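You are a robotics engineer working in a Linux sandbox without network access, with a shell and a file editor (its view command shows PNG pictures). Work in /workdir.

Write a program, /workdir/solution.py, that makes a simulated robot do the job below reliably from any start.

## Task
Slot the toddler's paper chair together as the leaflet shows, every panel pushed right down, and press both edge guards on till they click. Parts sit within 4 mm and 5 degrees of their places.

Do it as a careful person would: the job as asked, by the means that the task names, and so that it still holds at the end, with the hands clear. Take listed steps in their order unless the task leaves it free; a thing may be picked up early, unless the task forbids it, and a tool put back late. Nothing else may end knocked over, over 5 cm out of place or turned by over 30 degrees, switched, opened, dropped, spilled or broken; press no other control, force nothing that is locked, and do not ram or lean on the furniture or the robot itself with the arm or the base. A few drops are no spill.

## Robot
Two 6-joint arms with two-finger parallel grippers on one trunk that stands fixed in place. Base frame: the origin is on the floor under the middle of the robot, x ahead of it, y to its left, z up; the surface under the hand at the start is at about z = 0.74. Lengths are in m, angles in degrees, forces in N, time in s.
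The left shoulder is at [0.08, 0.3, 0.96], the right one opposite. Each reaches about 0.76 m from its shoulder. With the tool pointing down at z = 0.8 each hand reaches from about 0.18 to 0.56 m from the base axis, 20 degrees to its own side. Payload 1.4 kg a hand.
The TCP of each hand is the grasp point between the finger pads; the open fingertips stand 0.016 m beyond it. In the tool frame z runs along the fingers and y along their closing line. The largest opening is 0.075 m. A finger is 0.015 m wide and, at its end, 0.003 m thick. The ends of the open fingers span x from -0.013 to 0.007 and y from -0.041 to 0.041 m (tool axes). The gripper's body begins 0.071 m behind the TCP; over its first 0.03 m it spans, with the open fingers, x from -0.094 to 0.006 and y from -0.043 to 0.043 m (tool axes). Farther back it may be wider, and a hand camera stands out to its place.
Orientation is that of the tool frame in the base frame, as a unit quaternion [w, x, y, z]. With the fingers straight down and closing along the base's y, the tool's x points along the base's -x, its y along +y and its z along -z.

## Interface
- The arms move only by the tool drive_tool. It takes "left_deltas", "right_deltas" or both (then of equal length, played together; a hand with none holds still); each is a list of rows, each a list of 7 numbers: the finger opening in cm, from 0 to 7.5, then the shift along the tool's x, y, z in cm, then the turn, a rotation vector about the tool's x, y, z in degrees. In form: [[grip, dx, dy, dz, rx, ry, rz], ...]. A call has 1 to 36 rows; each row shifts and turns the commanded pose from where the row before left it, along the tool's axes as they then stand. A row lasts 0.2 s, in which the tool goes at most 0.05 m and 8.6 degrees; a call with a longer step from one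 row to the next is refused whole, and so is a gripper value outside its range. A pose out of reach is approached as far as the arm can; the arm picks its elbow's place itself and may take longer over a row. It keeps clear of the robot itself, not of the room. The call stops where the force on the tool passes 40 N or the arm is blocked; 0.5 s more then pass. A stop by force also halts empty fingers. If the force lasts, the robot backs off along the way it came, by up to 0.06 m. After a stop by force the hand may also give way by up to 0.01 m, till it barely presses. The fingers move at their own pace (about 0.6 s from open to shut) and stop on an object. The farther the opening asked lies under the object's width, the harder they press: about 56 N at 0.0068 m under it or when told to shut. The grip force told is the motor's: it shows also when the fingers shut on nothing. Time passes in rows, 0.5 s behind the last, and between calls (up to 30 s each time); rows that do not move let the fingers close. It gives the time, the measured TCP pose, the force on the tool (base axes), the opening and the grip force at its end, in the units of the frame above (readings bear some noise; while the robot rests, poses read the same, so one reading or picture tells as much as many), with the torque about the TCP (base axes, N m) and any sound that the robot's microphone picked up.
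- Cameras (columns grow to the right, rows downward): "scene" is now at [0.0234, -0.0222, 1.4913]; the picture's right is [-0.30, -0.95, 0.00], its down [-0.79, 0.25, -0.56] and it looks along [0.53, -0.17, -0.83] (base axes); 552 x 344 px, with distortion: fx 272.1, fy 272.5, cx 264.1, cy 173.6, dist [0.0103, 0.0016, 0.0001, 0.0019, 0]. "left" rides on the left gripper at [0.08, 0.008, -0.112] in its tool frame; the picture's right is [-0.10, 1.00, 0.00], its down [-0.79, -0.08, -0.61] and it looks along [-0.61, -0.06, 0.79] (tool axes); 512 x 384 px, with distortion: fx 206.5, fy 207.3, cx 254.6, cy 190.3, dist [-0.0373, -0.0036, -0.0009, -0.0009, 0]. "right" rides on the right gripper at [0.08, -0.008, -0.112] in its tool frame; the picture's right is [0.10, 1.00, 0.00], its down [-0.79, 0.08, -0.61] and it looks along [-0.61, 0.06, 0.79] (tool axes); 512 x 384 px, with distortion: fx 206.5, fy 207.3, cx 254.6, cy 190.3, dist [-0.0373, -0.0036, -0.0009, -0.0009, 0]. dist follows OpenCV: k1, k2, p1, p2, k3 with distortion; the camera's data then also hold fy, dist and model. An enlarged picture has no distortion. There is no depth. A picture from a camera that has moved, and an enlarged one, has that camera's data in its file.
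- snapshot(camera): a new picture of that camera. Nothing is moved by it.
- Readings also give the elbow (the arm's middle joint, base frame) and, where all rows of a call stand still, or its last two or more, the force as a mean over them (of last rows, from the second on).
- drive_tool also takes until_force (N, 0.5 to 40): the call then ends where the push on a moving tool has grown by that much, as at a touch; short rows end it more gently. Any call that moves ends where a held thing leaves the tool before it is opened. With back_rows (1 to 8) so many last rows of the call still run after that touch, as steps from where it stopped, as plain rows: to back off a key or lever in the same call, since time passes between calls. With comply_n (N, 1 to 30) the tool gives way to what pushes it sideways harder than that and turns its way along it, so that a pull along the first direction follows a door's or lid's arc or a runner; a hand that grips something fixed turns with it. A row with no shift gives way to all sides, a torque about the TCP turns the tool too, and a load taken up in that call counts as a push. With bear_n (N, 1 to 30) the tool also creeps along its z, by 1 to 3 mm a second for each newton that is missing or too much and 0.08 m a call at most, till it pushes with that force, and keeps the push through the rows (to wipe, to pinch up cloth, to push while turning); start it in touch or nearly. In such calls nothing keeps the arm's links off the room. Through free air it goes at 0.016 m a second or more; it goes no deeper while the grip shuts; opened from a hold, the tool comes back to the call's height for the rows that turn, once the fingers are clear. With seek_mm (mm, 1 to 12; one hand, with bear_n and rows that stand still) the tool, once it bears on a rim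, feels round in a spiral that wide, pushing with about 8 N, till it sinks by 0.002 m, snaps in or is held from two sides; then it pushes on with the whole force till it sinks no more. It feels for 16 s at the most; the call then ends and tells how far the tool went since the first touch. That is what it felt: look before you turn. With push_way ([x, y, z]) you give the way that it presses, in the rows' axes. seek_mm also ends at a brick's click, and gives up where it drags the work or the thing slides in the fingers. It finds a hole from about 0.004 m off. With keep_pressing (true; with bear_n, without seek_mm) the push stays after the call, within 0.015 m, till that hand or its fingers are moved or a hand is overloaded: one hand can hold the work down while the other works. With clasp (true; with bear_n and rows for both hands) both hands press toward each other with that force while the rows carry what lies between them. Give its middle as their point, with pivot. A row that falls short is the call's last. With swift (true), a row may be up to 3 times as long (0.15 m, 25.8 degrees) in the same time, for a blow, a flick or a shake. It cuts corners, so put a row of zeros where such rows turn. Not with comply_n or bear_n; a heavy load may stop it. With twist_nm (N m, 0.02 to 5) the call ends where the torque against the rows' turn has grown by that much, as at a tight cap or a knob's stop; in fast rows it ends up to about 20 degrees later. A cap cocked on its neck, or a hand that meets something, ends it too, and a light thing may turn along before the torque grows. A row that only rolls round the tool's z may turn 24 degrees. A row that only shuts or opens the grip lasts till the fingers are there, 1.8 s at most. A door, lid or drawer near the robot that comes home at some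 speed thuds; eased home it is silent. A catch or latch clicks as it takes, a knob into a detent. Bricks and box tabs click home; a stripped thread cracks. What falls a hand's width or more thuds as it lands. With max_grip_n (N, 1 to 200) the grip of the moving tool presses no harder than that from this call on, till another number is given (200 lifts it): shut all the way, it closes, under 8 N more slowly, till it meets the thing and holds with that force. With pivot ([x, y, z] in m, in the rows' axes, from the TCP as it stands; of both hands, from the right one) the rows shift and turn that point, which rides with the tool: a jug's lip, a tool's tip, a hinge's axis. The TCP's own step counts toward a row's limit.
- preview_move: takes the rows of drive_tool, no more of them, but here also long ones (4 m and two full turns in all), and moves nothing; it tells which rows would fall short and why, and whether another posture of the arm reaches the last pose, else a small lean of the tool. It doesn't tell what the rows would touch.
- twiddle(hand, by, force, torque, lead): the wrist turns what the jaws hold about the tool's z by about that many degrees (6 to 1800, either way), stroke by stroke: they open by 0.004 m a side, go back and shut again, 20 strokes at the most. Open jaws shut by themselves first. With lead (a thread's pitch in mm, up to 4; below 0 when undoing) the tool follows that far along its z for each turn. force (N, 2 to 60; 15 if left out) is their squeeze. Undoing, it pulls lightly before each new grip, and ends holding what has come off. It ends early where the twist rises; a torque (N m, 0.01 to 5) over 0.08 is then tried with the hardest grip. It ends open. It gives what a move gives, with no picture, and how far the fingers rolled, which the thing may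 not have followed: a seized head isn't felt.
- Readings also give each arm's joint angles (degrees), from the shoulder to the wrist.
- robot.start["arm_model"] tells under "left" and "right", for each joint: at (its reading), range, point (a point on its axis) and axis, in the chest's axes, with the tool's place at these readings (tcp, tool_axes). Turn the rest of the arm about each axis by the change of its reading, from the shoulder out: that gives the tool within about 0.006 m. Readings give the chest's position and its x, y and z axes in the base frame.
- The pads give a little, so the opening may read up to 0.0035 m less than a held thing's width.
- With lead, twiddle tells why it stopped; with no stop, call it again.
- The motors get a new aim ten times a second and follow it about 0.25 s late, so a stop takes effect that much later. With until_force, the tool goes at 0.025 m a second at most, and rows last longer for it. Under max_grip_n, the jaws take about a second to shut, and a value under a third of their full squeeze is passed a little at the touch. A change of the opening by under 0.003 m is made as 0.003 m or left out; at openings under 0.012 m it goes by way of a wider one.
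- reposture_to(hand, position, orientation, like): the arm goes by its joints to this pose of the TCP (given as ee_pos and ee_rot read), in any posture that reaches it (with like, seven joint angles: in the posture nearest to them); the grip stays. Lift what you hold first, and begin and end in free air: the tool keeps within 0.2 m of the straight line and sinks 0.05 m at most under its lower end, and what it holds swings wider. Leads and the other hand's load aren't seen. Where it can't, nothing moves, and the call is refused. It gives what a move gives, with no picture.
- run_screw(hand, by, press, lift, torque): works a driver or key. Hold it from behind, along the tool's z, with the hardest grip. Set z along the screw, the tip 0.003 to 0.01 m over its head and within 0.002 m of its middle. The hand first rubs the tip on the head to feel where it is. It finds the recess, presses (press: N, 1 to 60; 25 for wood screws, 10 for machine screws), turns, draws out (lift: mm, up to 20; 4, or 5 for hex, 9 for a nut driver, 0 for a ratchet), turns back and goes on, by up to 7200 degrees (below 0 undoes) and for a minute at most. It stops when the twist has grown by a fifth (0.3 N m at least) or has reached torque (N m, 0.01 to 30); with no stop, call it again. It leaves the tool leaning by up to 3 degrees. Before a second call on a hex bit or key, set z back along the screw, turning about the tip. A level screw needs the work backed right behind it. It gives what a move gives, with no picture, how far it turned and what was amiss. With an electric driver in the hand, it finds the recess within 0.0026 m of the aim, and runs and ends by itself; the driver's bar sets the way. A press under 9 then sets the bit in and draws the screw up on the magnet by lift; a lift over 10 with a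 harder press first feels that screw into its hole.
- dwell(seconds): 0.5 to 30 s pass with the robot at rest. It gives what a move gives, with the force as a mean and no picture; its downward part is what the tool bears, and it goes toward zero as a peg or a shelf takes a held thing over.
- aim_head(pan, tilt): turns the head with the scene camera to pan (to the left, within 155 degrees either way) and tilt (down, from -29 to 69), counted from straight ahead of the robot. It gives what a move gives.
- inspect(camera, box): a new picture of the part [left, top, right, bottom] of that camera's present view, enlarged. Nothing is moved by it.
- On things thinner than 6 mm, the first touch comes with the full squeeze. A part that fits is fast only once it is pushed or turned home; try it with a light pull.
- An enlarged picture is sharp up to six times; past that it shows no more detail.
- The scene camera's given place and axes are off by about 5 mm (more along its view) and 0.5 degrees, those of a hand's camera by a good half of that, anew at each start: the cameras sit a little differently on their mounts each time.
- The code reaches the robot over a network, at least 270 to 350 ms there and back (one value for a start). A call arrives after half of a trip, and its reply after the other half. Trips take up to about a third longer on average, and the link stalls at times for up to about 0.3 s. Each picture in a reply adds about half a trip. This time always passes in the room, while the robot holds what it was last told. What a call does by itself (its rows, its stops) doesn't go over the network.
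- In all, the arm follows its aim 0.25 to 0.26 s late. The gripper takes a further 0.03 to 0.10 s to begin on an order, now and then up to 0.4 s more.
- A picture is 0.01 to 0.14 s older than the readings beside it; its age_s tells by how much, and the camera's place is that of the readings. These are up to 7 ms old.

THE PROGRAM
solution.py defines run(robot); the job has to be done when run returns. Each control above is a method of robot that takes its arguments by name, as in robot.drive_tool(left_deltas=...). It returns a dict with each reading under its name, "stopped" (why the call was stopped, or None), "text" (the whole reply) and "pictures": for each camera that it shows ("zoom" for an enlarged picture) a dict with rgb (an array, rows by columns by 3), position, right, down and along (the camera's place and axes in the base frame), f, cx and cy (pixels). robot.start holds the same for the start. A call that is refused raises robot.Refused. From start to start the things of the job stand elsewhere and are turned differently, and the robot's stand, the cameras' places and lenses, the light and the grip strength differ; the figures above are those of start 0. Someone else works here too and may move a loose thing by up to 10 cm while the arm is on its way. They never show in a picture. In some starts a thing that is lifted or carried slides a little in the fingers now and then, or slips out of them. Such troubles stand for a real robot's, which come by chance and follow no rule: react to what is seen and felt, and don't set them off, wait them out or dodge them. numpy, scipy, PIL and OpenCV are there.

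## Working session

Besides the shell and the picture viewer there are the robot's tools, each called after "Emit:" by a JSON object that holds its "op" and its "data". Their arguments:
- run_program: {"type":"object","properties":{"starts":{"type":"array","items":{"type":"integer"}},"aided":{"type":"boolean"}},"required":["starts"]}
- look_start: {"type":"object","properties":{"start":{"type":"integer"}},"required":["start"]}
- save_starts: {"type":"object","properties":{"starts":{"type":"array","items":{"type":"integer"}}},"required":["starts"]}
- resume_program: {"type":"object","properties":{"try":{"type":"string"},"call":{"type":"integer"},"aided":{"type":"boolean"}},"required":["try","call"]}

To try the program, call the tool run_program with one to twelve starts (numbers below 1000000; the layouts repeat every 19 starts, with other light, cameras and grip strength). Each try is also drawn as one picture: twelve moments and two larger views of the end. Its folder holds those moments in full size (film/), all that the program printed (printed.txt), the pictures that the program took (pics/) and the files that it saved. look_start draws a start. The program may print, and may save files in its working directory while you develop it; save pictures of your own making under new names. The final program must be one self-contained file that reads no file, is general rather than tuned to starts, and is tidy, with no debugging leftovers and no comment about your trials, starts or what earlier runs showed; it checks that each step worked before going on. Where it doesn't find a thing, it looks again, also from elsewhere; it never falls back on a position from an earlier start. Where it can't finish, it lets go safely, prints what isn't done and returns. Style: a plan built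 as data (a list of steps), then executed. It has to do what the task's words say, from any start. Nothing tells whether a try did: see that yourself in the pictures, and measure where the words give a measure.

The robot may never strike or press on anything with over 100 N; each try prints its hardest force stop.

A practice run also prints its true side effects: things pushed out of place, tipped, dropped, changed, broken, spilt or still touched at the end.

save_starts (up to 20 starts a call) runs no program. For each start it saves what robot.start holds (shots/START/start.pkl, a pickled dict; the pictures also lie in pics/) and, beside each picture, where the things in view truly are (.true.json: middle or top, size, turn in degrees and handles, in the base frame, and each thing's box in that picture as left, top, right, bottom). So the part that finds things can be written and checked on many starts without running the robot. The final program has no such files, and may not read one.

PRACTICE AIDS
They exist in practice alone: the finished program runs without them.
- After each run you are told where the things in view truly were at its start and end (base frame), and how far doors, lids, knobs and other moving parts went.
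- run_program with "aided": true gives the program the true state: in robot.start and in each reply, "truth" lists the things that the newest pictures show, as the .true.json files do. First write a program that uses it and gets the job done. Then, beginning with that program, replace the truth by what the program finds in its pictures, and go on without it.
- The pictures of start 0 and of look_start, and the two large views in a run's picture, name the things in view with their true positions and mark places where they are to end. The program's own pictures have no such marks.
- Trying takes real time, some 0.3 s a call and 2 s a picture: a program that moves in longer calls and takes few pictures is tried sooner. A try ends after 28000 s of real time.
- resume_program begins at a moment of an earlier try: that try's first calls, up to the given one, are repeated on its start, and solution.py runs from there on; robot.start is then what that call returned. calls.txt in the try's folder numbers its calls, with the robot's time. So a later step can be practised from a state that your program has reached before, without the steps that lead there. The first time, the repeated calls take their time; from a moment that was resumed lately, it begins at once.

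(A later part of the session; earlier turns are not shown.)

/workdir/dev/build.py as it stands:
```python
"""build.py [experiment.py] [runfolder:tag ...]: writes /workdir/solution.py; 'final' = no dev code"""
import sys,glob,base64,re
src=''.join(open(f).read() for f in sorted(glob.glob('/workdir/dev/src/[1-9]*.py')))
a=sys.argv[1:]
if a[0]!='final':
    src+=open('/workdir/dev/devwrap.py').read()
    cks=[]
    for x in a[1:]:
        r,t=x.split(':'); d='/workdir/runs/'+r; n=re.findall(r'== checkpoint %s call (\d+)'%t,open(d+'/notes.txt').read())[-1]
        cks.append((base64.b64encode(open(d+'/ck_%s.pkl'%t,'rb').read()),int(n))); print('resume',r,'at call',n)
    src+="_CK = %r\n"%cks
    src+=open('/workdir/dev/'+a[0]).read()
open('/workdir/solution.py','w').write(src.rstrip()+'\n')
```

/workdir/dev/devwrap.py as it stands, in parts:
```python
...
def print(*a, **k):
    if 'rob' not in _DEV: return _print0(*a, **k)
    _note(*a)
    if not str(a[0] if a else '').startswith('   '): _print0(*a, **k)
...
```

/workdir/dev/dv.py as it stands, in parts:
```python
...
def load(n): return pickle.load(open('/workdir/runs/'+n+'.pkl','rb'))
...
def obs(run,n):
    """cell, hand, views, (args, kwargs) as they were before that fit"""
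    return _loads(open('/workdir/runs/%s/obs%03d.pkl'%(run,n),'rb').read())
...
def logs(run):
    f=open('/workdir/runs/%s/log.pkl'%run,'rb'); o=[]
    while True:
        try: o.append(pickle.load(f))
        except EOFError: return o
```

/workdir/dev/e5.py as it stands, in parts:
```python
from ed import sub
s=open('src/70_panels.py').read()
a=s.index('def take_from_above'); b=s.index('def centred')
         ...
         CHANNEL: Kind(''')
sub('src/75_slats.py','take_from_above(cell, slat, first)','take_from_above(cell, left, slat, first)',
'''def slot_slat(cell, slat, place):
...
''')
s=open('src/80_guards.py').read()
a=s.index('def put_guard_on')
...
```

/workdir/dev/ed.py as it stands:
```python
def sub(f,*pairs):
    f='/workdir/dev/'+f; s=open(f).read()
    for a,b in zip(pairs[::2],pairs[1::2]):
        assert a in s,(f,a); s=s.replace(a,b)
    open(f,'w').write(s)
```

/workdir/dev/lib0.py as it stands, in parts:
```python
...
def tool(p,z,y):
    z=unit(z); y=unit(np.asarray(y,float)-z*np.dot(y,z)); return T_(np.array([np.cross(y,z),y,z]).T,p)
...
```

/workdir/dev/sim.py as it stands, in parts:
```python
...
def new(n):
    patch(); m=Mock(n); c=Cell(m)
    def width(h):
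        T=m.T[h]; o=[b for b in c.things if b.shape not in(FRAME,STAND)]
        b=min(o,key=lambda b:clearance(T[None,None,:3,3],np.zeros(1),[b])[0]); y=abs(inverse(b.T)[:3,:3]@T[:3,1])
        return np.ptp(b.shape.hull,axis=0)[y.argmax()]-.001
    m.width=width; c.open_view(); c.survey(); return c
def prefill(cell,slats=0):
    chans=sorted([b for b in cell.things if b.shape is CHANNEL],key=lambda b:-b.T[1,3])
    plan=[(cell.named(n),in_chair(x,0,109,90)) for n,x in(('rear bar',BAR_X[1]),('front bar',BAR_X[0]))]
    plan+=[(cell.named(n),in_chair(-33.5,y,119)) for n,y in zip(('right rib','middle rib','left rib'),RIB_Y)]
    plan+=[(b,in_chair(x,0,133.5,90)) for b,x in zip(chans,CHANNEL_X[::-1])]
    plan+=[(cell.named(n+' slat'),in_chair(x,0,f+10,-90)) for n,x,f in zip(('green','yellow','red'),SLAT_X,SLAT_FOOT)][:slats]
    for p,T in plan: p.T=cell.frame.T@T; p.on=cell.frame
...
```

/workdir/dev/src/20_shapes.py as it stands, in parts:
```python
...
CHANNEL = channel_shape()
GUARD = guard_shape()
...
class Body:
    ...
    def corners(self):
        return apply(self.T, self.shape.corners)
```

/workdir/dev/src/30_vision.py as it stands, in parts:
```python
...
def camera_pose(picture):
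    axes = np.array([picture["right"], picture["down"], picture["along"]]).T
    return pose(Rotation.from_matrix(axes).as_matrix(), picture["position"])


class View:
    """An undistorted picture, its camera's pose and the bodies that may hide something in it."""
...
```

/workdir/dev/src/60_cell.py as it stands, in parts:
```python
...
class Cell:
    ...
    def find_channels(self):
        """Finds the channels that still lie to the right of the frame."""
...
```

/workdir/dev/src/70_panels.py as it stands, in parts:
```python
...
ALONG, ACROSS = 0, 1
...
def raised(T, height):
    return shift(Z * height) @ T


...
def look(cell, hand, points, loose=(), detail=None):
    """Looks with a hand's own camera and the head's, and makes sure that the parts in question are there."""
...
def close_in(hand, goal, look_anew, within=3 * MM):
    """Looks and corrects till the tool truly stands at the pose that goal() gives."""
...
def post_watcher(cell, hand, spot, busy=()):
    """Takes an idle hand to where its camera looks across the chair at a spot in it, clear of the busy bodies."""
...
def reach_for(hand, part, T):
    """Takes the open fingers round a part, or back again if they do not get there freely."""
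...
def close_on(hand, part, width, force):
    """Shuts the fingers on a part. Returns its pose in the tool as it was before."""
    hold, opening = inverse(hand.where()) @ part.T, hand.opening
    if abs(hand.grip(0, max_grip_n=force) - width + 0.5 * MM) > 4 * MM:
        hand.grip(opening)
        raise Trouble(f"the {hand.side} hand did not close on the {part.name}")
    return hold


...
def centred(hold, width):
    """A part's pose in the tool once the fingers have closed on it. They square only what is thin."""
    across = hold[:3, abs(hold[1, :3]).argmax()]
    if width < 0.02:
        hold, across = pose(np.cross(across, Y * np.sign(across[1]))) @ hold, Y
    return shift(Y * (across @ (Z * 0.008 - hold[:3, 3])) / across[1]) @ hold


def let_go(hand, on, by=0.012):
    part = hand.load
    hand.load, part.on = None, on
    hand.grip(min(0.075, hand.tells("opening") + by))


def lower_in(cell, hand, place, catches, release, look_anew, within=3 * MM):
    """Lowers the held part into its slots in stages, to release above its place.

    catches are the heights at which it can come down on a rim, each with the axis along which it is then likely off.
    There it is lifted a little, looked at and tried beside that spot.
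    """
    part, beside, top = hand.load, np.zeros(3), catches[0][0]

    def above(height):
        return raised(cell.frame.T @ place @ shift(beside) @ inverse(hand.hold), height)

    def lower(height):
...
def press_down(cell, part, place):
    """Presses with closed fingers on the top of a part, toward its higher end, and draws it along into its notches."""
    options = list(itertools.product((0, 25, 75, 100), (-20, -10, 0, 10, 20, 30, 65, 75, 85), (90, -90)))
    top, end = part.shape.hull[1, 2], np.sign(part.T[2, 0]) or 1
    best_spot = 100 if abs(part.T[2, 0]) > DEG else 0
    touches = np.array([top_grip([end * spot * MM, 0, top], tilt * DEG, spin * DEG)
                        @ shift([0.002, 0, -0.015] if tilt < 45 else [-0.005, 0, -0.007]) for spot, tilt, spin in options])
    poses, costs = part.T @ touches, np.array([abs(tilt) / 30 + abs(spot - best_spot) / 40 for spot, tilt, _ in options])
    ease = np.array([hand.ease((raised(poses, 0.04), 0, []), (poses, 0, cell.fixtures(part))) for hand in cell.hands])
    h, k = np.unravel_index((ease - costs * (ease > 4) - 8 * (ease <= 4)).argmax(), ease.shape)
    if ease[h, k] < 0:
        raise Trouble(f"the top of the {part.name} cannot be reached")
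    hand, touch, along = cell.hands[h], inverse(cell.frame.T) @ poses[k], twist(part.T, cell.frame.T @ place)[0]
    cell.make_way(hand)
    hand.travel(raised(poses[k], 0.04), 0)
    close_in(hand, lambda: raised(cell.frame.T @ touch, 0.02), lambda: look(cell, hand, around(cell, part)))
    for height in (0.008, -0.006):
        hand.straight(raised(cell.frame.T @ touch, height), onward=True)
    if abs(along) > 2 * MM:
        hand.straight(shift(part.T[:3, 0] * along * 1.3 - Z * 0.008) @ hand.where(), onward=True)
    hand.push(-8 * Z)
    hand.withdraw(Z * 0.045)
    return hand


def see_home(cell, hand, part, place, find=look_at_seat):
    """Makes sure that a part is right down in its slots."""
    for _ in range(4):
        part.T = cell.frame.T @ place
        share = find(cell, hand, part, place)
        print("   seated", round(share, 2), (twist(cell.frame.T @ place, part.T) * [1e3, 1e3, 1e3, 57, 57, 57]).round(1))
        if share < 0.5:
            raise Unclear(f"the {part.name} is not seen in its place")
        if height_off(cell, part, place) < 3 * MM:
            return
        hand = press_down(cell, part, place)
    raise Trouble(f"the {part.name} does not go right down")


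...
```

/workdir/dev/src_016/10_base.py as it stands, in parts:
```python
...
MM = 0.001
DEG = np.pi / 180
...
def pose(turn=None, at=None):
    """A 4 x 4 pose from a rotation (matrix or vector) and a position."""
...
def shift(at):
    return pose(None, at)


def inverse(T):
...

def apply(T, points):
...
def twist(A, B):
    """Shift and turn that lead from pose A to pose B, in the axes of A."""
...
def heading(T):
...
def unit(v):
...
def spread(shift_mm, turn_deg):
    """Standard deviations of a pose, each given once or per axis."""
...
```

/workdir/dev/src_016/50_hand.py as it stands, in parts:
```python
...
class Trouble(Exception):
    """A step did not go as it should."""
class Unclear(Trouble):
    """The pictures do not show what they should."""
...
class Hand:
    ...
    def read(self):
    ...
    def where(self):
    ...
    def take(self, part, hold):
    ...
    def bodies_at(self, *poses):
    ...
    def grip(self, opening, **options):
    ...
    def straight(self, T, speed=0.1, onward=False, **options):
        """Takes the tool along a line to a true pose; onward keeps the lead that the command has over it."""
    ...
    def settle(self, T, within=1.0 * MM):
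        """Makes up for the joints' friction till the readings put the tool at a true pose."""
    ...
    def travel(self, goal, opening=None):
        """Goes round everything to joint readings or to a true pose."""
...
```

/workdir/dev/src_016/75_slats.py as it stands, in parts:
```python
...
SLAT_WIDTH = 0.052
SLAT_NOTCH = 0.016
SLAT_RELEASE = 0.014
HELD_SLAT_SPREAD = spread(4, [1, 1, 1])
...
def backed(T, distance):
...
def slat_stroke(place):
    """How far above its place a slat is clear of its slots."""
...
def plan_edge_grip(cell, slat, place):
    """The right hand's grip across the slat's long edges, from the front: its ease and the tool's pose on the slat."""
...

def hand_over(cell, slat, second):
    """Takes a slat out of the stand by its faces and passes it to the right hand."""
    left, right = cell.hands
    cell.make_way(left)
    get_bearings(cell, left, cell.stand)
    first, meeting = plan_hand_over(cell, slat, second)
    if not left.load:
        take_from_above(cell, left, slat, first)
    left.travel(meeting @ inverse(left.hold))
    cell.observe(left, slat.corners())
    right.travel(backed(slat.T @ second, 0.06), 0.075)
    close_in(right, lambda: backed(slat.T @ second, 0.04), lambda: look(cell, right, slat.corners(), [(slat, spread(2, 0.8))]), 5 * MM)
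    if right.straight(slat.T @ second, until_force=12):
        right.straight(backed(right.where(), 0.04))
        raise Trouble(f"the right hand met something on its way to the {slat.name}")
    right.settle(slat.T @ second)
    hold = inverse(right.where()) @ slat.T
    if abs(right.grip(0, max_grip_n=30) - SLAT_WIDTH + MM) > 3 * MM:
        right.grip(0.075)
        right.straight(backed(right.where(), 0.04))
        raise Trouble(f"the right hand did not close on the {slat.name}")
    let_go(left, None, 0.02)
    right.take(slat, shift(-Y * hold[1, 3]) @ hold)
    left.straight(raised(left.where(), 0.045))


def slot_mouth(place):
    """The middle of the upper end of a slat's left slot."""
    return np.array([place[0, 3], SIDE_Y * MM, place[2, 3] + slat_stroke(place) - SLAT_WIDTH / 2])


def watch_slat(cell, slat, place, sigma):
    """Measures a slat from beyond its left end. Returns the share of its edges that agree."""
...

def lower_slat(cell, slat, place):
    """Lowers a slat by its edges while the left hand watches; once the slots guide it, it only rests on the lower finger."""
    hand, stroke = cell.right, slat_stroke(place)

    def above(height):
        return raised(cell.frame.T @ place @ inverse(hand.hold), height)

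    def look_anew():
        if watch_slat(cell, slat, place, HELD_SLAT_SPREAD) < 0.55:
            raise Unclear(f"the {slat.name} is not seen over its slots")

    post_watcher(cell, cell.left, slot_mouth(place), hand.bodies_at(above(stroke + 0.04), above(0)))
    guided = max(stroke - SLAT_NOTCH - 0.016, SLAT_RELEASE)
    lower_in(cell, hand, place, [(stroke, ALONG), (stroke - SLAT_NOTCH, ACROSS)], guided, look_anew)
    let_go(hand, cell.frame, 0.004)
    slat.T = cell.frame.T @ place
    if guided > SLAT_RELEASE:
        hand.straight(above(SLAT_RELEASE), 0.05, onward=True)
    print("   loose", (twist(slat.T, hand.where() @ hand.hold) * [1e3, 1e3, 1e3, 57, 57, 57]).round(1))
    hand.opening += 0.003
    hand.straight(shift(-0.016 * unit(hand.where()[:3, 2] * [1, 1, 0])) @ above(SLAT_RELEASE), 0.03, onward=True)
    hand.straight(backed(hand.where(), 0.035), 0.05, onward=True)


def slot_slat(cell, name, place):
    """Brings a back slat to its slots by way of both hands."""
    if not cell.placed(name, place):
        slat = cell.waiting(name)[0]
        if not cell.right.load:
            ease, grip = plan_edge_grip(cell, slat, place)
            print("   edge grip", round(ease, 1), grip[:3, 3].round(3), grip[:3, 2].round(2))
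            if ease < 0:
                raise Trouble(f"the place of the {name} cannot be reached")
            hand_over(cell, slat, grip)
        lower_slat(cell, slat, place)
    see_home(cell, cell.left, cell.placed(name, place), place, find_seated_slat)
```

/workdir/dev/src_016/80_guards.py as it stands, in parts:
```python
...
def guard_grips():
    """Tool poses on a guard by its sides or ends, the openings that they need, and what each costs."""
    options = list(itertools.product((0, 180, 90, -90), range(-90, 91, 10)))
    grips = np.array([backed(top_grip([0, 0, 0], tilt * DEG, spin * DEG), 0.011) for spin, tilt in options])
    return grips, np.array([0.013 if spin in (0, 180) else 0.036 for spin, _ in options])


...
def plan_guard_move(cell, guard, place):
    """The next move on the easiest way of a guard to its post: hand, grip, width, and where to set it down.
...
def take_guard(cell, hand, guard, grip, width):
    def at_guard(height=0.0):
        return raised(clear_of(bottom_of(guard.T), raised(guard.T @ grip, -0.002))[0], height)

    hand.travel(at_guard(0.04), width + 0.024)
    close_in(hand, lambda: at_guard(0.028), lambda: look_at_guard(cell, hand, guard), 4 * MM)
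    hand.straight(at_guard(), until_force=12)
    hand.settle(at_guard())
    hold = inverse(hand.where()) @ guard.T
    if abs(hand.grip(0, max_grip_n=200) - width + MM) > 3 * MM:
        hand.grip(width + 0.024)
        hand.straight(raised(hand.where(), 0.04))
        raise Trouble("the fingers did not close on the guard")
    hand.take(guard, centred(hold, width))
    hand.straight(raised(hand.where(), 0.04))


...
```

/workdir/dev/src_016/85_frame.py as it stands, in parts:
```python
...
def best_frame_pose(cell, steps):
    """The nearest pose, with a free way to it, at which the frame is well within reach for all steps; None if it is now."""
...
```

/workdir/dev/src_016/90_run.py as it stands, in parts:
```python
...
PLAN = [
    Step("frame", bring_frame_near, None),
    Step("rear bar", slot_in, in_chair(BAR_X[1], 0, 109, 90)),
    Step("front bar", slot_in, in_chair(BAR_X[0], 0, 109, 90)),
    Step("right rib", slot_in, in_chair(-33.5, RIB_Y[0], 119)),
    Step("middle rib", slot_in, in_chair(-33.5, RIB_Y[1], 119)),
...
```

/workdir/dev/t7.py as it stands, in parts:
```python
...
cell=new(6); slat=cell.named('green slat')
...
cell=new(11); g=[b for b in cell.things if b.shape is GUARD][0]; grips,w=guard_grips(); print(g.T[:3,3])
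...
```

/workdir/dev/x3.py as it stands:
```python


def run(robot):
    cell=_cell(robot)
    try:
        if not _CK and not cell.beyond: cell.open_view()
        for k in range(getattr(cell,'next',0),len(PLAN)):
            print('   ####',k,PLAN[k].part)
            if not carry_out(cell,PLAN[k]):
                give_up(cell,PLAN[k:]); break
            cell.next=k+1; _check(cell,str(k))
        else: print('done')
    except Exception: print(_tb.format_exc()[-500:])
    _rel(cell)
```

```bash
cd /workdir/dev; python3 - <<'E'
from ed import sub
s=open('src/75_slats.py').read()
a=s.index('    right.travel(backed(slat.T @ second, 0.06), 0.075)'); b=s.index('def slot_mouth(')
s=s[:a]+'''    hold = grasp_by_edges(cell, slat, second, 0.075)
    let_go(left, None, 0.02)
    right.take(slat, hold)
    left.straight(raised(left.where(), 0.045))


'''+s[b:]
s=s.replace('''def hand_over(cell, slat, second):''','''def grasp_by_edges(cell, slat, grip, opening):
    """Closes the right hand across a slat's long edges, and returns the slat's pose in the tool."""
    hand = cell.right
    hand.travel(backed(slat.T @ grip, 0.06), opening)
    close_in(hand, lambda: backed(slat.T @ grip, 0.04),
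             lambda: look(cell, hand, slat.corners(), [(slat, spread(2, 0.8))]), 4 * MM)
    reach_for(hand, slat, slat.T @ grip)
    hold = close_on(hand, slat, SLAT_WIDTH - MM, 30)
    return shift(-Y * hold[1, 3]) @ hold


def hand_over(cell, slat, second):''')
a=s.index('def lower_slat('); b=s.index('def slot_slat(')
s=s[:a]+'''def watch_held_slat(cell, slat, place):
    if watch_slat(cell, slat, place, HELD_SLAT_SPREAD) < 0.55:
        raise Unclear(f"the {slat.name} is not seen over its slots")


def release_slat(cell, slat, place):
    """Loosens the grip, lowers the slat on the lower finger as far as there is room, and draws that finger away."""
    hand = cell.right
    low = holding(cell, hand, place, SLAT_RELEASE)
    let_go(hand, cell.frame, 0.004)
    slat.T = cell.frame.T @ place
    if hand.where()[2, 3] > low[2, 3] + 0.004:
        hand.straight(low, 0.05, onward=True)
    print("   loose", (twist(slat.T, hand.where() @ hand.hold) * [1e3, 1e3, 1e3, 57, 57, 57]).round(1))
    hand.opening += 0.003
    hand.straight(shift(-0.016 * unit(low[:3, 2] * [1, 1, 0])) @ low, 0.03, onward=True)
    hand.straight(backed(hand.where(), 0.035), 0.05, onward=True)


def lower_slat(cell, slat, place):
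    """Lowers a slat by its edges till the slots guide it, while the left hand watches."""
    hand, stroke = cell.right, slat_stroke(place)
    busy = hand.bodies_at(holding(cell, hand, place, stroke + 0.04), holding(cell, hand, place))
    post_watcher(cell, cell.left, slot_mouth(place), busy)
    lower_in(cell, hand, place, [(stroke, ALONG), (stroke - SLAT_NOTCH, ACROSS)],
             max(stroke - SLAT_NOTCH - 0.016, SLAT_RELEASE), lambda: watch_held_slat(cell, slat, place))
    release_slat(cell, slat, place)


def mend_slat(cell, slat, place):
    """Presses a slat down; one that sits beside its notches is taken by the edges again and moved over them."""
    off = twist(cell.frame.T @ place, slat.T)
    if abs(off[0]) < 2 * MM or off[2] < SLAT_NOTCH - 0.004:
        return press_down(cell, slat, place)
    hand = cell.right
    hand.take(slat, grasp_by_edges(cell, slat, plan_edge_grip(cell, slat, place)[1], SLAT_WIDTH + 0.011))
    hand.straight(raised(hand.where(), 0.004), onward=True)
    close_in(hand, lambda: holding(cell, hand, place, SLAT_NOTCH + 0.004), lambda: watch_held_slat(cell, slat, place))
    release_slat(cell, slat, place)
    return hand


'''+s[b:]
s=s.replace('place, find_seated_slat)','place, find_seated_slat, mend_slat)')
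open('src/75_slats.py','w').write(s)
sub('src/70_panels.py',
'''def lower_in(cell, hand, place''','''def holding(cell, hand, place, height=0.0):
    """The tool pose at which a hand holds its load so high above a place in the chair."""
    return raised(cell.frame.T @ place @ inverse(hand.hold), height)


def lower_in(cell, hand, place''',
'''        return raised(cell.frame.T @ place @ shift(beside) @ inverse(hand.hold), height)
''','''        return holding(cell, hand, place @ shift(beside), height)
''',
'''toward its higher end, and draws it along into its notches."""''','''toward its higher end. Returns the hand that did it."""''',
'''    hand, touch, along = cell.hands[h], inverse(cell.frame.T) @ poses[k], twist(part.T, cell.frame.T @ place)[0]
''','''    hand, touch = cell.hands[h], inverse(cell.frame.T) @ poses[k]
''',
'''    if abs(along) > 2 * MM:
        hand.straight(shift(part.T[:3, 0] * along * 1.3 - Z * 0.008) @ hand.where(), onward=True)
''','',
'find=look_at_seat):','find=look_at_seat, mend=press_down):',
'        hand = press_down(cell, part, place)\n','        hand = mend(cell, part, place)\n')
sub('src/80_guards.py',
'''    hand.straight(at_guard(), until_force=12)
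    hand.settle(at_guard())
    hold = inverse(hand.where()) @ guard.T
    if abs(hand.grip(0, max_grip_n=200) - width + MM) > 3 * MM:
        hand.grip(width + 0.024)
        hand.straight(raised(hand.where(), 0.04))
        raise Trouble("the fingers did not close on the guard")
    hand.take(guard, centred(hold, width))
''','''    reach_for(hand, guard, at_guard())
    hand.take(guard, centred(close_on(hand, guard, width - MM, 200), width))
''',
'''        return raised(cell.frame.T @ place @ inverse(hand.hold), height)

    def look_anew():
        look_at_guard''','''        return holding(cell, hand, place, height)

    def look_anew():
        look_at_guard''')
E
python3 - <<'E'
import os,sys
sys.path.insert(0,'/workdir/dev'); os.chdir('/workdir/dev')
from dv import *
for run in sorted(os.listdir('/workdir/runs')):
    if run<'011' or not os.path.exists('/workdir/runs/%s/log.pkl'%run): continue
    s=['%s%.1f'%(side[0],r[side+'_opening']*1e3) for n,name,k,r,cmd in logs(run) if 'max_grip_n' in k for side in ('left','right') if side+'_deltas' in k]
    if len(s)>3: print(run,' '.join(s))
E
cat t6.py sim.py
```

```text
011_start25 l5.1 l4.9 l4.9 l4.9 l5.1 r46.2 r48.6 r46.7 l5.1 r51.3 l5.1 r51.3 l4.9 r51.3
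011_start27 l5.0 l5.0 l5.0 l5.0 l5.3 r46.5 r46.8 r46.8 l5.6 r51.0
014_start39 r5.5 l5.5 l5.0 l5.0 l5.0 l5.0 l5.3 r46.8 r46.8 r46.6 r46.8 l5.0 r49.7 l5.0 r50.9 l5.0 r51.1 l12.2 r12.2
014_start41 l5.1 l5.1 l5.1 l5.1 l5.1 r46.6 r46.6 r46.6 r46.6 l5.1 r50.3 l5.4 r49.3 l5.1 r51.0 l12.2 l12.2
014_start45 l5.6 l5.2 l5.2 l5.2 l5.2 l5.2 r47.0 r46.6 r46.6 r46.6 l5.2 r50.7 l5.2 r51.4 l5.2 r51.4 l35.5
014_start52 l5.4 l5.1 l5.1 l5.1 l5.1 l5.1 r47.0 r47.0 r46.7 r47.0 l5.1 r51.0 l5.1 r51.3 l5.1 r51.3
015_start45 l5.2 r51.1 l5.2 r50.7 l5.2 r50.7 l35.5 r12.2 l12.2 r12.2
016_start54 l5.4 l5.0 l5.0 l5.0 l5.0 l5.0 r50.0 r49.0 r0.0 r0.0 r51.5 r51.5
016_start57 l5.8 l5.1 l5.1 l5.1 l5.1 l5.1 r46.7 r46.7 r46.7 r46.7 l5.1 r49.6 l5.1 r50.9 l5.1 r50.9 l35.2 r12.2 l35.2 l35.2
016_start66 r5.5 l5.5 l5.2 l5.2 l4.9 l4.9 l5.2 r46.8 r46.8 r46.8 r46.8 l4.9 r49.1
from sim import *
dv.find_guards=lambda c:c.waiting("guard"); dv._check=lambda *a:None; dv._rel=lambda c:None
n=int(sys.argv[1]); dv._cell=lambda r:new(n); dv._layout=lambda r:n%19; dv.PLAN[-1]=dv.PLAN[-1]._replace(do=lambda *a:None)
exec(open(sys.argv[2]).read(),dv.__dict__); dv.run(None)
"""kinematic mock, no vision"""
from dv import *
import dv
class Mock:
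    class Refused(Exception): pass
    def __init__(s,n):
        s.start=pickle.load(open(f'/workdir/shots/{n}/start.pkl','rb')); s.n=n
        s.truth=json.load(open(f'/workdir/shots/{n}/pics/000_scene.true.json'))['things']
        s.r=dict(s.start,text='',stopped=None); s.clock=0; s.told=dict(left=1,right=1); s.calls=0; s.width=lambda h:0
        s.T={h:pose(Rotation.from_quat([*s.r[h+'_ee_rot'][1:],s.r[h+'_ee_rot'][0]]).as_matrix(),s.r[h+'_ee_pos']) for h in('left','right')}
    def drive_tool(s,left_deltas=(),right_deltas=(),**k):
        s.r=dict(s.r); s.clock+=.85+.2*max(len(left_deltas),len(right_deltas)); s.calls+=1
        for h,rows in(('left',left_deltas),('right',right_deltas)):
            assert len(rows)<=36
            for r in rows:
                assert np.linalg.norm(r[1:4])<=5 and np.linalg.norm(r[4:])<=8.6 and 0<=r[0]<=7.5,r
                if 'until_force' in k: s.clock+=max(0,np.linalg.norm(r[1:4])/2.5-.2)
                s.T[h]=s.T[h]@pose(np.radians(r[4:]),np.array(r[1:4])/100); s.r[h+'_opening']=r[0]/100 or (s.width(h) if s.told[h] else s.r[h+'_opening']); s.told[h]=r[0]
            q=Rotation.from_matrix(s.T[h][:3,:3]).as_quat(); s.r[h+'_ee_pos']=s.T[h][:3,3].copy(); s.r[h+'_ee_rot']=[q[3],*q[:3]]
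        return s.r
    def __getattr__(s,n): return lambda **k:s.r
def survey(c):
    if c.beyond: return
    c.wide=Body("v",None,shift([.03,0,1.49]))
    g=lambda n:[t for t in c.robot.truth if n in t['name']]
    c.frame.T=tpose(g('frame')[0],90,.74); b=dict(min(g('bar'),key=lambda t:t['centre'][1])); b['yaw']=(b['yaw']+90)%180-90
    M=tpose(b,0,.74)@shift([0,.119,0])@inverse(c.stand.T)
    for m in c.group(c.stand): m.T=M@m.T
    for t in g('channel'):
        t=dict(t); t['yaw']=(t['yaw']+90)%180-90; c.things.append(Body('channel',CHANNEL,tpose(t)@pose(X*t['tilt']*DEG*(-1 if t['centre'][1]>c.frame.T[1,3]-.3 else 1))))
    for t in g('guard'): c.things.append(Body('guard',GUARD,tpose(t,90)@pose(X*t['tilt']*DEG*np.random.default_rng(int(t['yaw'])+200).choice([-1,1])),'green'))
    c.beyond=c.unknown_ground()
def observe(c,hand,*a,**k):
    c.robot.clock+=1.5
    hand.offsets.learn(hand.joints(),hand.read(),spread(1,.2)); return []
def patch():
    Cell.wide=None
    Cell.survey=survey; Cell.observe=observe; dv.agreement=lambda *a:(1,100); dv.match=lambda *a:1; dv.find_guards=lambda c:c.waiting("guard")
def new(n):
    patch(); m=Mock(n); c=Cell(m)
    def width(h):
        T=m.T[h]; o=[b for b in c.things if b.shape not in(FRAME,STAND)]
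        b=min(o,key=lambda b:clearance(T[None,None,:3,3],np.zeros(1),[b])[0]); y=abs(inverse(b.T)[:3,:3]@T[:3,1])
        return np.ptp(b.shape.hull,axis=0)[y.argmax()]-.001
    m.width=width; c.open_view(); c.survey(); return c
def prefill(cell,slats=0):
    chans=sorted([b for b in cell.things if b.shape is CHANNEL],key=lambda b:-b.T[1,3])
    plan=[(cell.named(n),in_chair(x,0,109,90)) for n,x in(('rear bar',BAR_X[1]),('front bar',BAR_X[0]))]
    plan+=[(cell.named(n),in_chair(-33.5,y,119)) for n,y in zip(('right rib','middle rib','left rib'),RIB_Y)]
    plan+=[(b,in_chair(x,0,133.5,90)) for b,x in zip(chans,CHANNEL_X[::-1])]
    plan+=[(cell.named(n+' slat'),in_chair(x,0,f+10,-90)) for n,x,f in zip(('green','yellow','red'),SLAT_X,SLAT_FOOT)][:slats]
    for p,T in plan: p.T=cell.frame.T@T; p.on=cell.frame
def why(hand,T,opening,obs):
    q,room=hand.offsets.reading(T); P,j=hand.offsets.true(q); balls=hand_balls(opening); balls[balls[:,2]>-.03,3]-=.008
    links,radii=hand.arm.link_balls(j); rid=carried(P,balls)
    own=np.linalg.norm(rid[:,::3,None]-links[:,None,:7],axis=3)-balls[::3,3,None]-radii[:7]
    o=[(b.name,k,round(c*1e3)) for b in obs for k,c in (('h',clearance(rid,balls[:,3],[b])[0]),('l',clearance(links,radii,[b])[0])) if c<.015]
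    print('q',(q[0]/DEG).round(),'room',room.round(),'own',round(own.min()*1e3+10),np.unravel_index(own.argmin(),own.shape)[1:],o)
Cell.measure=lambda c,hand,*a:(observe(c,hand),1)[1]
_push=Hand.push
Hand.push=lambda h,f:(_push(h,f),setattr(h.cell,'heard','snap'))
Cell.named=lambda c,n:next(b for b in c.things if b.name==n)
Cell.head_view=lambda *a:None
```

```bash
cd /workdir/dev; python3 - <<'E'
from ed import sub
sub('src/70_panels.py','- width + 0.5 * MM) > 4 * MM:','- width + MM) > 3.6 * MM:')
sub('src/75_slats.py','SLAT_WIDTH - MM, 30)','SLAT_WIDTH, 30)')
sub('src/80_guards.py','width - MM, 200)','width, 200)')
sub('sim.py','dv.agreement=lambda *a:(1,100)','dv.agreement=lambda *a,**k:(1,100)')
E
cat > t28.py <<'E'
"""guard planning alone, for all sign choices"""
from sim import *
import io,contextlib
for n in map(int,sys.argv[1:]):
    c=new(n)
    with contextlib.redirect_stdout(io.StringIO()): g=best_frame_pose(c,[s for s in PLAN if s.place is not None])
    if g is not None: c.frame.T=g
    prefill(c,3); open('/tmp/cell%d.pkl'%n,'wb').write(b'')
    gs=[b for b in c.things if b.shape is GUARD]; out=[]
    for i,guard in enumerate(gs):
        T=guard.T
        for flip in ((0,1) if abs(T[2,2])<.5 else (0,)):
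            guard.T=T@pose(X*np.pi*flip)
            r=''
            for st in PLAN[-3:-1]:
                try:
                    h,grip,w,rest=plan_guard_move(c,guard,st.place); r+='%s%d%s'%(h.side[0],w*1e3,'P' if rest[2,3]>.3 else 's')+' '
                except Trouble: r+='FAIL '
            out.append('%s %s %d %s: %s'%('lie' if abs(T[2,2])<.5 else 'up',(T[:2,3]*1e3).round().astype(int),heading(T)/DEG,(apply(inverse(c.stand.T),T[:3,3])[:2]*1e3).round().astype(int),r))
        guard.T=T
    print(n,' | '.join(out),flush=True)
E
nproc; for k in "0 1 2 3 4" "5 6 7 8 9" "10 11 12 13 14" "15 16 17 18"; do python3 t28.py $k & done; wait
```

```text
2
10 lie [233 283] -100 [-154   -3]: FAIL FAIL  | lie [233 283] -100 [-154   -3]: l36s l36P  | up [262 247] -8 [-120  -35]: l13s l13s 
15 up [337 229] 2 [-121   12]: l13s l13s  | up [339 181] 2 [-121  -36]: l13s l13s 
5 lie [361 424] -69 [-140    9]: l36s l36s  | lie [361 424] -69 [-140    9]: l36s l36s  | up [369 375] -14 [-120  -37]: l13s l13P 
0 lie [277 244] 115 [-131   18]: l36s l36P  | lie [277 244] 115 [-131   18]: l36s l36s  | lie [278 171] 24 [-125  -55]: FAIL FAIL  | lie [278 171] 24 [-125  -55]: l36s l36P 
11 up [327 340] -4 [-120   12]: l13s l13s  | up [324 292] -4 [-120  -36]: l13s l13s 
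6 up [319 333] 5 [-120   13]: l13s l13s  | up [323 285] 5 [-120  -35]: l13s l13s 
12 up [266 353] -3 [-120   12]: l13s l13s  | up [263 305] -3 [-120  -36]: l13s l13s 
1 up [426 259] -3 [-119   14]: l13s l13s  | up [423 211] -3 [-120  -34]: l13s l13s 
16 lie [416 433] 161 [-99  -1]: l36s l36s  | lie [416 433] 161 [-99  -1]: l36s l36s  | lie [368 394] -86 [-146  -41]: l36s l36s  | lie [368 394] -86 [-146  -41]: l36s l36s 
2 up [288 361] -10 [-121   13]: l13s l13s  | lie [271 298] -9 [-127  -52]: l36s l36P  | lie [271 298] -9 [-127  -52]: l36s l36P 
Still running in the background as job /tmp/bash_jobs.1000/3b21d5a83269 (pid 7173).
```

```bash
cd /workdir/dev; cat /tmp/bash_jobs.1000/3b21d5a83269/stdout | tail -n +12 | cut -c1-250; kill -- -$(cat /tmp/bash_jobs.1000/3b21d5a83269/pid); python3 - <<'E'
from ed import sub
sub('src/80_guards.py','range(-90, 91, 10)))\n    grips = np.array([backed','range(-180, 180, 10)))\n    grips = np.array([backed')
E
time python3 t28.py 10 & python3 t28.py 0; wait
```

```text
7 up [320 278] 0 [-120   13]: l13s l13s  | lie [294 210] -99 [-146  -55]: l36s l36s  | lie [294 210] -99 [-146  -55]: l36s l36P 
10 lie [233 283] -100 [-154   -3]: l36s l36s  | lie [233 283] -100 [-154   -3]: l36s l36P  | up [262 247] -8 [-120  -35]: l13s l13s 
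0 lie [277 244] 115 [-131   18]: l36s l36P  | lie [277 244] 115 [-131   18]: l36s l36s  | lie [278 171] 24 [-125  -55]: l36s l36s  | lie [278 171] 24 [-125  -55]: l36s l36P 
real	1m57.255s
user	1m24.832s
sys	0m6.020s
```

```bash
cd /workdir/dev
(time python3 t6.py 17 x3.py 2>&1 | grep -v "^   \(lowered\|press\|seated\|measured\|loose\)" | tail -32 | cut -c1-150) &
cat > t29.py <<'E'
from t15 import *
run='016_start62'; cell,hand,views,_=obs(run,18)
p=json.load(open('/workdir/runs/%s/pics/033_scene.json'%run)); p['rgb']=cv2.imread('/workdir/runs/%s/pics/033_scene.png'%run)[...,::-1].copy()
cell.wide=View(p,camera_pose(p)@cell.head_fix); cell.frame.T=pose(cell.frame.T[:3,:3],[.439,.063,.74])@pose(Z*4*DEG)
print([b.T[:3,3] for b in cell.things if b.shape is CHANNEL])
cell.things=[b for b in cell.things if b.shape is not CHANNEL]; cell.head_view=lambda *a:cell.wide
t=time.time(); cell.find_channels(); print(time.time()-t)
E
python3 t29.py; wait
```

```text
[array([ 0.485, -0.323,  0.774]), array([ 0.471, -0.441,  0.774]), array([ 0.485, -0.252,  0.774]), array([ 0.472, -0.133,  0.774])]
   channel [ 0.484 -0.321  0.776] 0.96/103 1.00/10
   channel [ 0.485 -0.251  0.776] 0.96/103 1.00/10
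   channel [ 0.471 -0.439  0.776] 0.80/118 0.50/10
   channel [ 0.471 -0.129  0.776] 0.76/102 1.00/10
1.303476095199585
   grip 12 -25 30 0
   #### 4 middle rib
   grip 12 -25 15 0
   #### 5 left rib
   grip 12 -25 10 0
   #### 6 channel
   grip 12 0 10 0
   #### 7 channel
   grip 12 0 15 0
   #### 8 channel
   grip 12 0 25 0
   #### 9 channel
   grip 12 -30 35 0
   #### 10 green slat
   edge grip 12.0 [0. 0. 0.] [ 0.    0.94 -0.34]
   watch left [-10. 182.  86.] [  1.   5.  96.  62.  37. -86.] 0.3 20
   #### 11 yellow slat
   edge grip 12.0 [ 0.    -0.003  0.001] [ 0.    0.98 -0.17]
   watch left [  9. 228. 101.] [ -6.  23.  58.  66.  47. -49.] 0.5 20
   #### 12 red slat
   edge grip 12.0 [ 0.    -0.003  0.001] [ 0.    0.98 -0.17]
   watch left [  8. 144.  47.] [   3.    2.   90.   53.   34. -104.] 0.5 20
   #### 13 guard
   move left 0.036 [-0.    0.94  0.34] [-0.115 -0.09   0.166] 140 [ 0. -1.  0.]
   move right 0.036 [-0.    0.77 -0.64] [-0.115 -0.09   0.168] -120 [0. 0. 1.]
   move right 0.013 [-0.77  0.   -0.64] [ 0.131 -0.12   0.34 ] 180 [0. 0. 1.]
   watch left [  0. 257. 130.] [ 25.  23.  47.  56.  58. -69.] 6.2 20
   #### 14 guard
   move left 0.036 [ 0.   -0.94 -0.34] [0.131 0.12  0.34 ] 0 [0. 0. 1.]
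   watch right [ -19. -239.   96.] [ 30.  20.  67.  21.  48. -64.] 8.9 20
   #### 15 whole chair
done
real	1m53.054s
user	1m49.760s
sys	0m2.247s
```

```bash
cd /workdir/dev; python3 build.py x3.py
```

```text
(no output)
```

Emit:
{"op": "run_program", "data": {"starts": [81,89,86,91], "aided": true}}

```text
start 81: the program ran to its end; ended at 1201 s after 782 calls; force stops 0; side effects: none; picture: runs/017_start81/film.png
truly, at the start (base frame, m): toddler chair frame middle [0.481, 0.047, 0.912], turned -91.0 degrees; slotted cross bar middle [0.474, 0.299, 0.794], turned -14.0 degrees; slotted cross bar middle [0.466, 0.266, 0.794], turned -14.0 degrees; seat rib middle [0.537, 0.388, 0.784], turned -14.0 degrees; seat rib middle [0.529, 0.355, 0.784], turned -14.0 degrees; seat rib middle [0.521, 0.322, 0.784], turned -14.0 degrees; back slat middle [0.514, 0.464, 0.775], turned -14.0 degrees; back slat middle [0.506, 0.431, 0.775], turned -14.0 degrees; back slat middle [0.522, 0.497, 0.775], turned -14.0 degrees; seat channel middle [0.479, -0.132, 0.771], turned 5.0 degrees; seat channel middle [0.49, -0.249, 0.775], turned 0.0 degrees; seat channel middle [0.49, -0.321, 0.775], turned 0.0 degrees; seat channel middle [0.475, -0.438, 0.774], turned -22.0 degrees; edge guard middle [0.361, 0.424, 0.755], turned -159.0 degrees; edge guard middle [0.369, 0.375, 0.757], turned -104.0 degrees; seat board middle [0.49, -0.285, 0.744], turned -90.0 degrees
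truly, at the end (base frame, m): toddler chair frame middle [0.443, 0.054, 0.912], turned -87.0 degrees; seat rib middle [0.407, 0.112, 0.859], turned 3.0 degrees; seat rib middle [0.41, 0.052, 0.859], turned 3.0 degrees; seat rib middle [0.413, -0.008, 0.859], turned 3.0 degrees; back slat middle [0.526, 0.057, 0.936], turned -87.0 degrees; back slat middle [0.548, 0.059, 0.99], turned -87.0 degrees; back slat middle [0.57, 0.06, 1.044], turned -87.0 degrees; seat channel middle [0.334, 0.048, 0.874], turned 93.0 degrees; seat channel middle [0.385, 0.05, 0.874], turned 93.0 degrees; seat channel middle [0.434, 0.054, 0.874], turned 93.0 degrees; seat channel middle [0.484, 0.055, 0.874], turned 93.0 degrees; edge guard middle [0.568, 0.181, 1.081], turned 93.0 degrees; edge guard middle [0.581, -0.059, 1.081], turned -86.0 degrees
done
TRUE in place 12 worst 1.4 ; off: []

start 89: the program ran to its end; ended at 1098 s after 703 calls; force stops 0; side effects: none; picture: runs/017_start89/film.png
truly, at the start (base frame, m): toddler chair frame middle [0.48, 0.081, 0.912], turned -99.0 degrees; slotted cross bar middle [0.501, 0.329, 0.794], turned -6.0 degrees; slotted cross bar middle [0.497, 0.295, 0.794], turned -6.0 degrees; seat rib middle [0.551, 0.426, 0.784], turned -6.0 degrees; seat rib middle [0.548, 0.392, 0.784], turned -6.0 degrees; seat rib middle [0.544, 0.359, 0.784], turned -6.0 degrees; back slat middle [0.519, 0.498, 0.775], turned -6.0 degrees; back slat middle [0.515, 0.464, 0.775], turned -6.0 degrees; back slat middle [0.523, 0.532, 0.775], turned -6.0 degrees; seat channel middle [0.504, -0.143, 0.775], turned -6.0 degrees; seat channel middle [0.496, -0.215, 0.775], turned -6.0 degrees; seat channel middle [0.489, -0.286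, 0.775], turned -6.0 degrees; seat channel middle [0.452, -0.359, 0.775], turned -8.0 degrees; edge guard middle [0.392, 0.44, 0.757], turned -96.0 degrees; edge guard middle [0.361, 0.391, 0.755], turned 119.0 degrees; seat board middle [0.492, -0.25, 0.744], turned -96.0 degrees
truly, at the end (base frame, m): toddler chair frame middle [0.439, 0.057, 0.912], turned -89.0 degrees; seat rib middle [0.404, 0.117, 0.859], turned 1.0 degrees; seat rib middle [0.405, 0.057, 0.859], turned 1.0 degrees; seat rib middle [0.406, -0.003, 0.859], turned 1.0 degrees; back slat middle [0.521, 0.057, 0.936], turned -89.0 degrees; back slat middle [0.544, 0.058, 0.99], turned -89.0 degrees; back slat middle [0.566, 0.058, 1.044], turned -89.0 degrees; seat channel middle [0.33, 0.056, 0.874], turned 91.0 degrees; seat channel middle [0.38, 0.056, 0.874], turned 91.0 degrees; seat channel middle [0.43, 0.058, 0.874], turned 91.0 degrees; seat channel middle [0.48, 0.058, 0.874], turned 91.0 degrees; edge guard middle [0.569, 0.179, 1.081], turned -90.0 degrees; edge guard middle [0.572, -0.061, 1.081], turned 92.0 degrees
channel: the channel is not where it was
done
TRUE in place 12 worst 2.1 ; off: []

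start 86: the program ran to its end; ended at 837 s after 543 calls; force stops 0; side effects: none; picture: runs/017_start86/film.png
truly, at the start (base frame, m): toddler chair frame middle [0.428, -0.059, 0.912], turned -88.0 degrees; slotted cross bar middle [0.374, 0.181, 0.794], turned -8.0 degrees; slotted cross bar middle [0.369, 0.147, 0.794], turned -8.0 degrees; seat rib middle [0.428, 0.276, 0.784], turned -8.0 degrees; seat rib middle [0.423, 0.242, 0.784], turned -8.0 degrees; seat rib middle [0.419, 0.209, 0.784], turned -8.0 degrees; back slat middle [0.398, 0.349, 0.775], turned -8.0 degrees; back slat middle [0.393, 0.315, 0.775], turned -8.0 degrees; back slat middle [0.403, 0.383, 0.775], turned -8.0 degrees; seat channel middle [0.403, -0.249, 0.775], turned 3.0 degrees; seat channel middle [0.408, -0.321, 0.775], turned 3.0 degrees; seat channel middle [0.412, -0.393, 0.775], turned 3.0 degrees; seat channel middle [0.417, -0.464, 0.775], turned 3.0 degrees; edge guard middle [0.233, 0.283, 0.755], turned 169.0 degrees; edge guard middle [0.262, 0.247, 0.757], turned -98.0 degrees; panel stand middle [0.386, 0.265, 0.752], turned -98.0 degrees
truly, at the end (base frame, m): toddler chair frame middle [0.395, -0.097, 0.912], turned -87.0 degrees; slotted cross bar middle [0.288, -0.103, 0.849], turned -87.0 degrees; slotted cross bar middle [0.437, -0.095, 0.849], turned -87.0 degrees; seat rib middle [0.359, -0.04, 0.859], turned 3.0 degrees; seat rib middle [0.362, -0.099, 0.859], turned 3.0 degrees; seat rib middle [0.366, -0.159, 0.859], turned 3.0 degrees; back slat middle [0.478, -0.093, 0.936], turned -87.0 degrees; back slat middle [0.5, -0.092, 0.99], turned -87.0 degrees; back slat middle [0.518, 0.051, 0.887], turned -61.0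 degrees; seat channel middle [0.288, -0.103, 0.874], turned 93.0 degrees; seat channel middle [0.338, -0.101, 0.874], turned 93.0 degrees; seat channel middle [0.387, -0.098, 0.874], turned 93.0 degrees; seat channel middle [0.437, -0.095, 0.874], turned 93.0 degrees; edge guard middle [0.233, 0.283, 0.755], turned 169.0 degrees; edge guard middle [0.262, 0.247, 0.757], turned -98.0 degrees; orange t-shirt middle [0.521, 0.668, 0.776], its own corners (two of the hem, then the upper outer ends) [[0.525, 0.589, 0.745], [0.517, 0.661, 0.745], [0.619, 0.717, 0.745], [0.444, 0.613, 0.745]], the middle of its top edge [0.543, 0.752, 0.749], 20% lying open
red slat: the frame is not where it was
red slat: the red slat is not seen in its place
red slat: the red slat is not seen in its place
red slat: the red slat is not seen in its place
Not done: red slat, guard, guard, whole chair
TRUE in place 11 worst 1.8 ; off: ['k slat [131 141 147] 26 93', ' guard [-142  388   15] -14 90']

start 91: the program ran to its end; ended at 599 s after 394 calls; force stops 0; side effects: none; picture: runs/017_start91/film.png
truly, at the start (base frame, m): toddler chair frame middle [0.475, -0.088, 0.912], turned -97.0 degrees; slotted cross bar middle [0.461, 0.136, 0.794], turned 2.0 degrees; slotted cross bar middle [0.463, 0.102, 0.794], turned 2.0 degrees; seat rib middle [0.497, 0.24, 0.784], turned 2.0 degrees; seat rib middle [0.498, 0.206, 0.784], turned 2.0 degrees; seat rib middle [0.5, 0.172, 0.784], turned 2.0 degrees; back slat middle [0.454, 0.306, 0.775], turned 2.0 degrees; back slat middle [0.456, 0.272, 0.775], turned 2.0 degrees; back slat middle [0.453, 0.34, 0.775], turned 2.0 degrees; seat channel middle [0.44, -0.33, 0.775], turned 6.0 degrees; seat channel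 middle [0.448, -0.401, 0.775], turned 6.0 degrees; seat channel middle [0.456, -0.473, 0.775], turned 6.0 degrees; seat channel middle [0.47, -0.566, 0.775], turned 19.0 degrees; edge guard middle [0.337, 0.229, 0.757], turned -88.0 degrees; edge guard middle [0.339, 0.181, 0.757], turned -88.0 degrees; panel stand middle [0.458, 0.221, 0.752], turned -88.0 degrees
truly, at the end (base frame, m): toddler chair frame middle [0.425, -0.09, 0.912], turned -86.0 degrees; slotted cross bar middle [0.467, -0.088, 0.849], turned -86.0 degrees; seat rib middle [0.388, -0.032, 0.859], turned 4.0 degrees; seat rib middle [0.392, -0.093, 0.859], turned 4.0 degrees; seat rib middle [0.396, -0.152, 0.859], turned 4.0 degrees; back slat middle [0.453, 0.318, 0.783], turned 2.0 degrees; back slat middle [0.456, 0.269, 0.775], turned 2.0 degrees; back slat middle [0.453, 0.339, 0.775], turned 2.0 degrees; seat channel middle [0.317, -0.098, 0.874], turned 94.0 degrees; seat channel middle [0.367, -0.095, 0.874], turned 94.0 degrees; seat channel middle [0.417, -0.091, 0.874], turned 94.0 degrees; seat channel middle [0.466, -0.087, 0.874], turned 94.0 degrees; edge guard middle [0.338, 0.227, 0.757], turned -88.0 degrees; edge guard middle [0.339, 0.179, 0.757], turned -88.0 degrees; seat board middle [0.452, -0.437, 0.744], turned -84.0 degrees
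green slat: the green slat slipped out of the left hand
green slat: the green slat is not found
green slat: the green slat is not where it was
green slat: the left hand met something on its way to the green slat
Not done: green slat, yellow slat, red slat, guard, guard, whole chair
TRUE in place 8 worst 1.1 ; off: ['k slat [ 56 405  43] -2 42']
```

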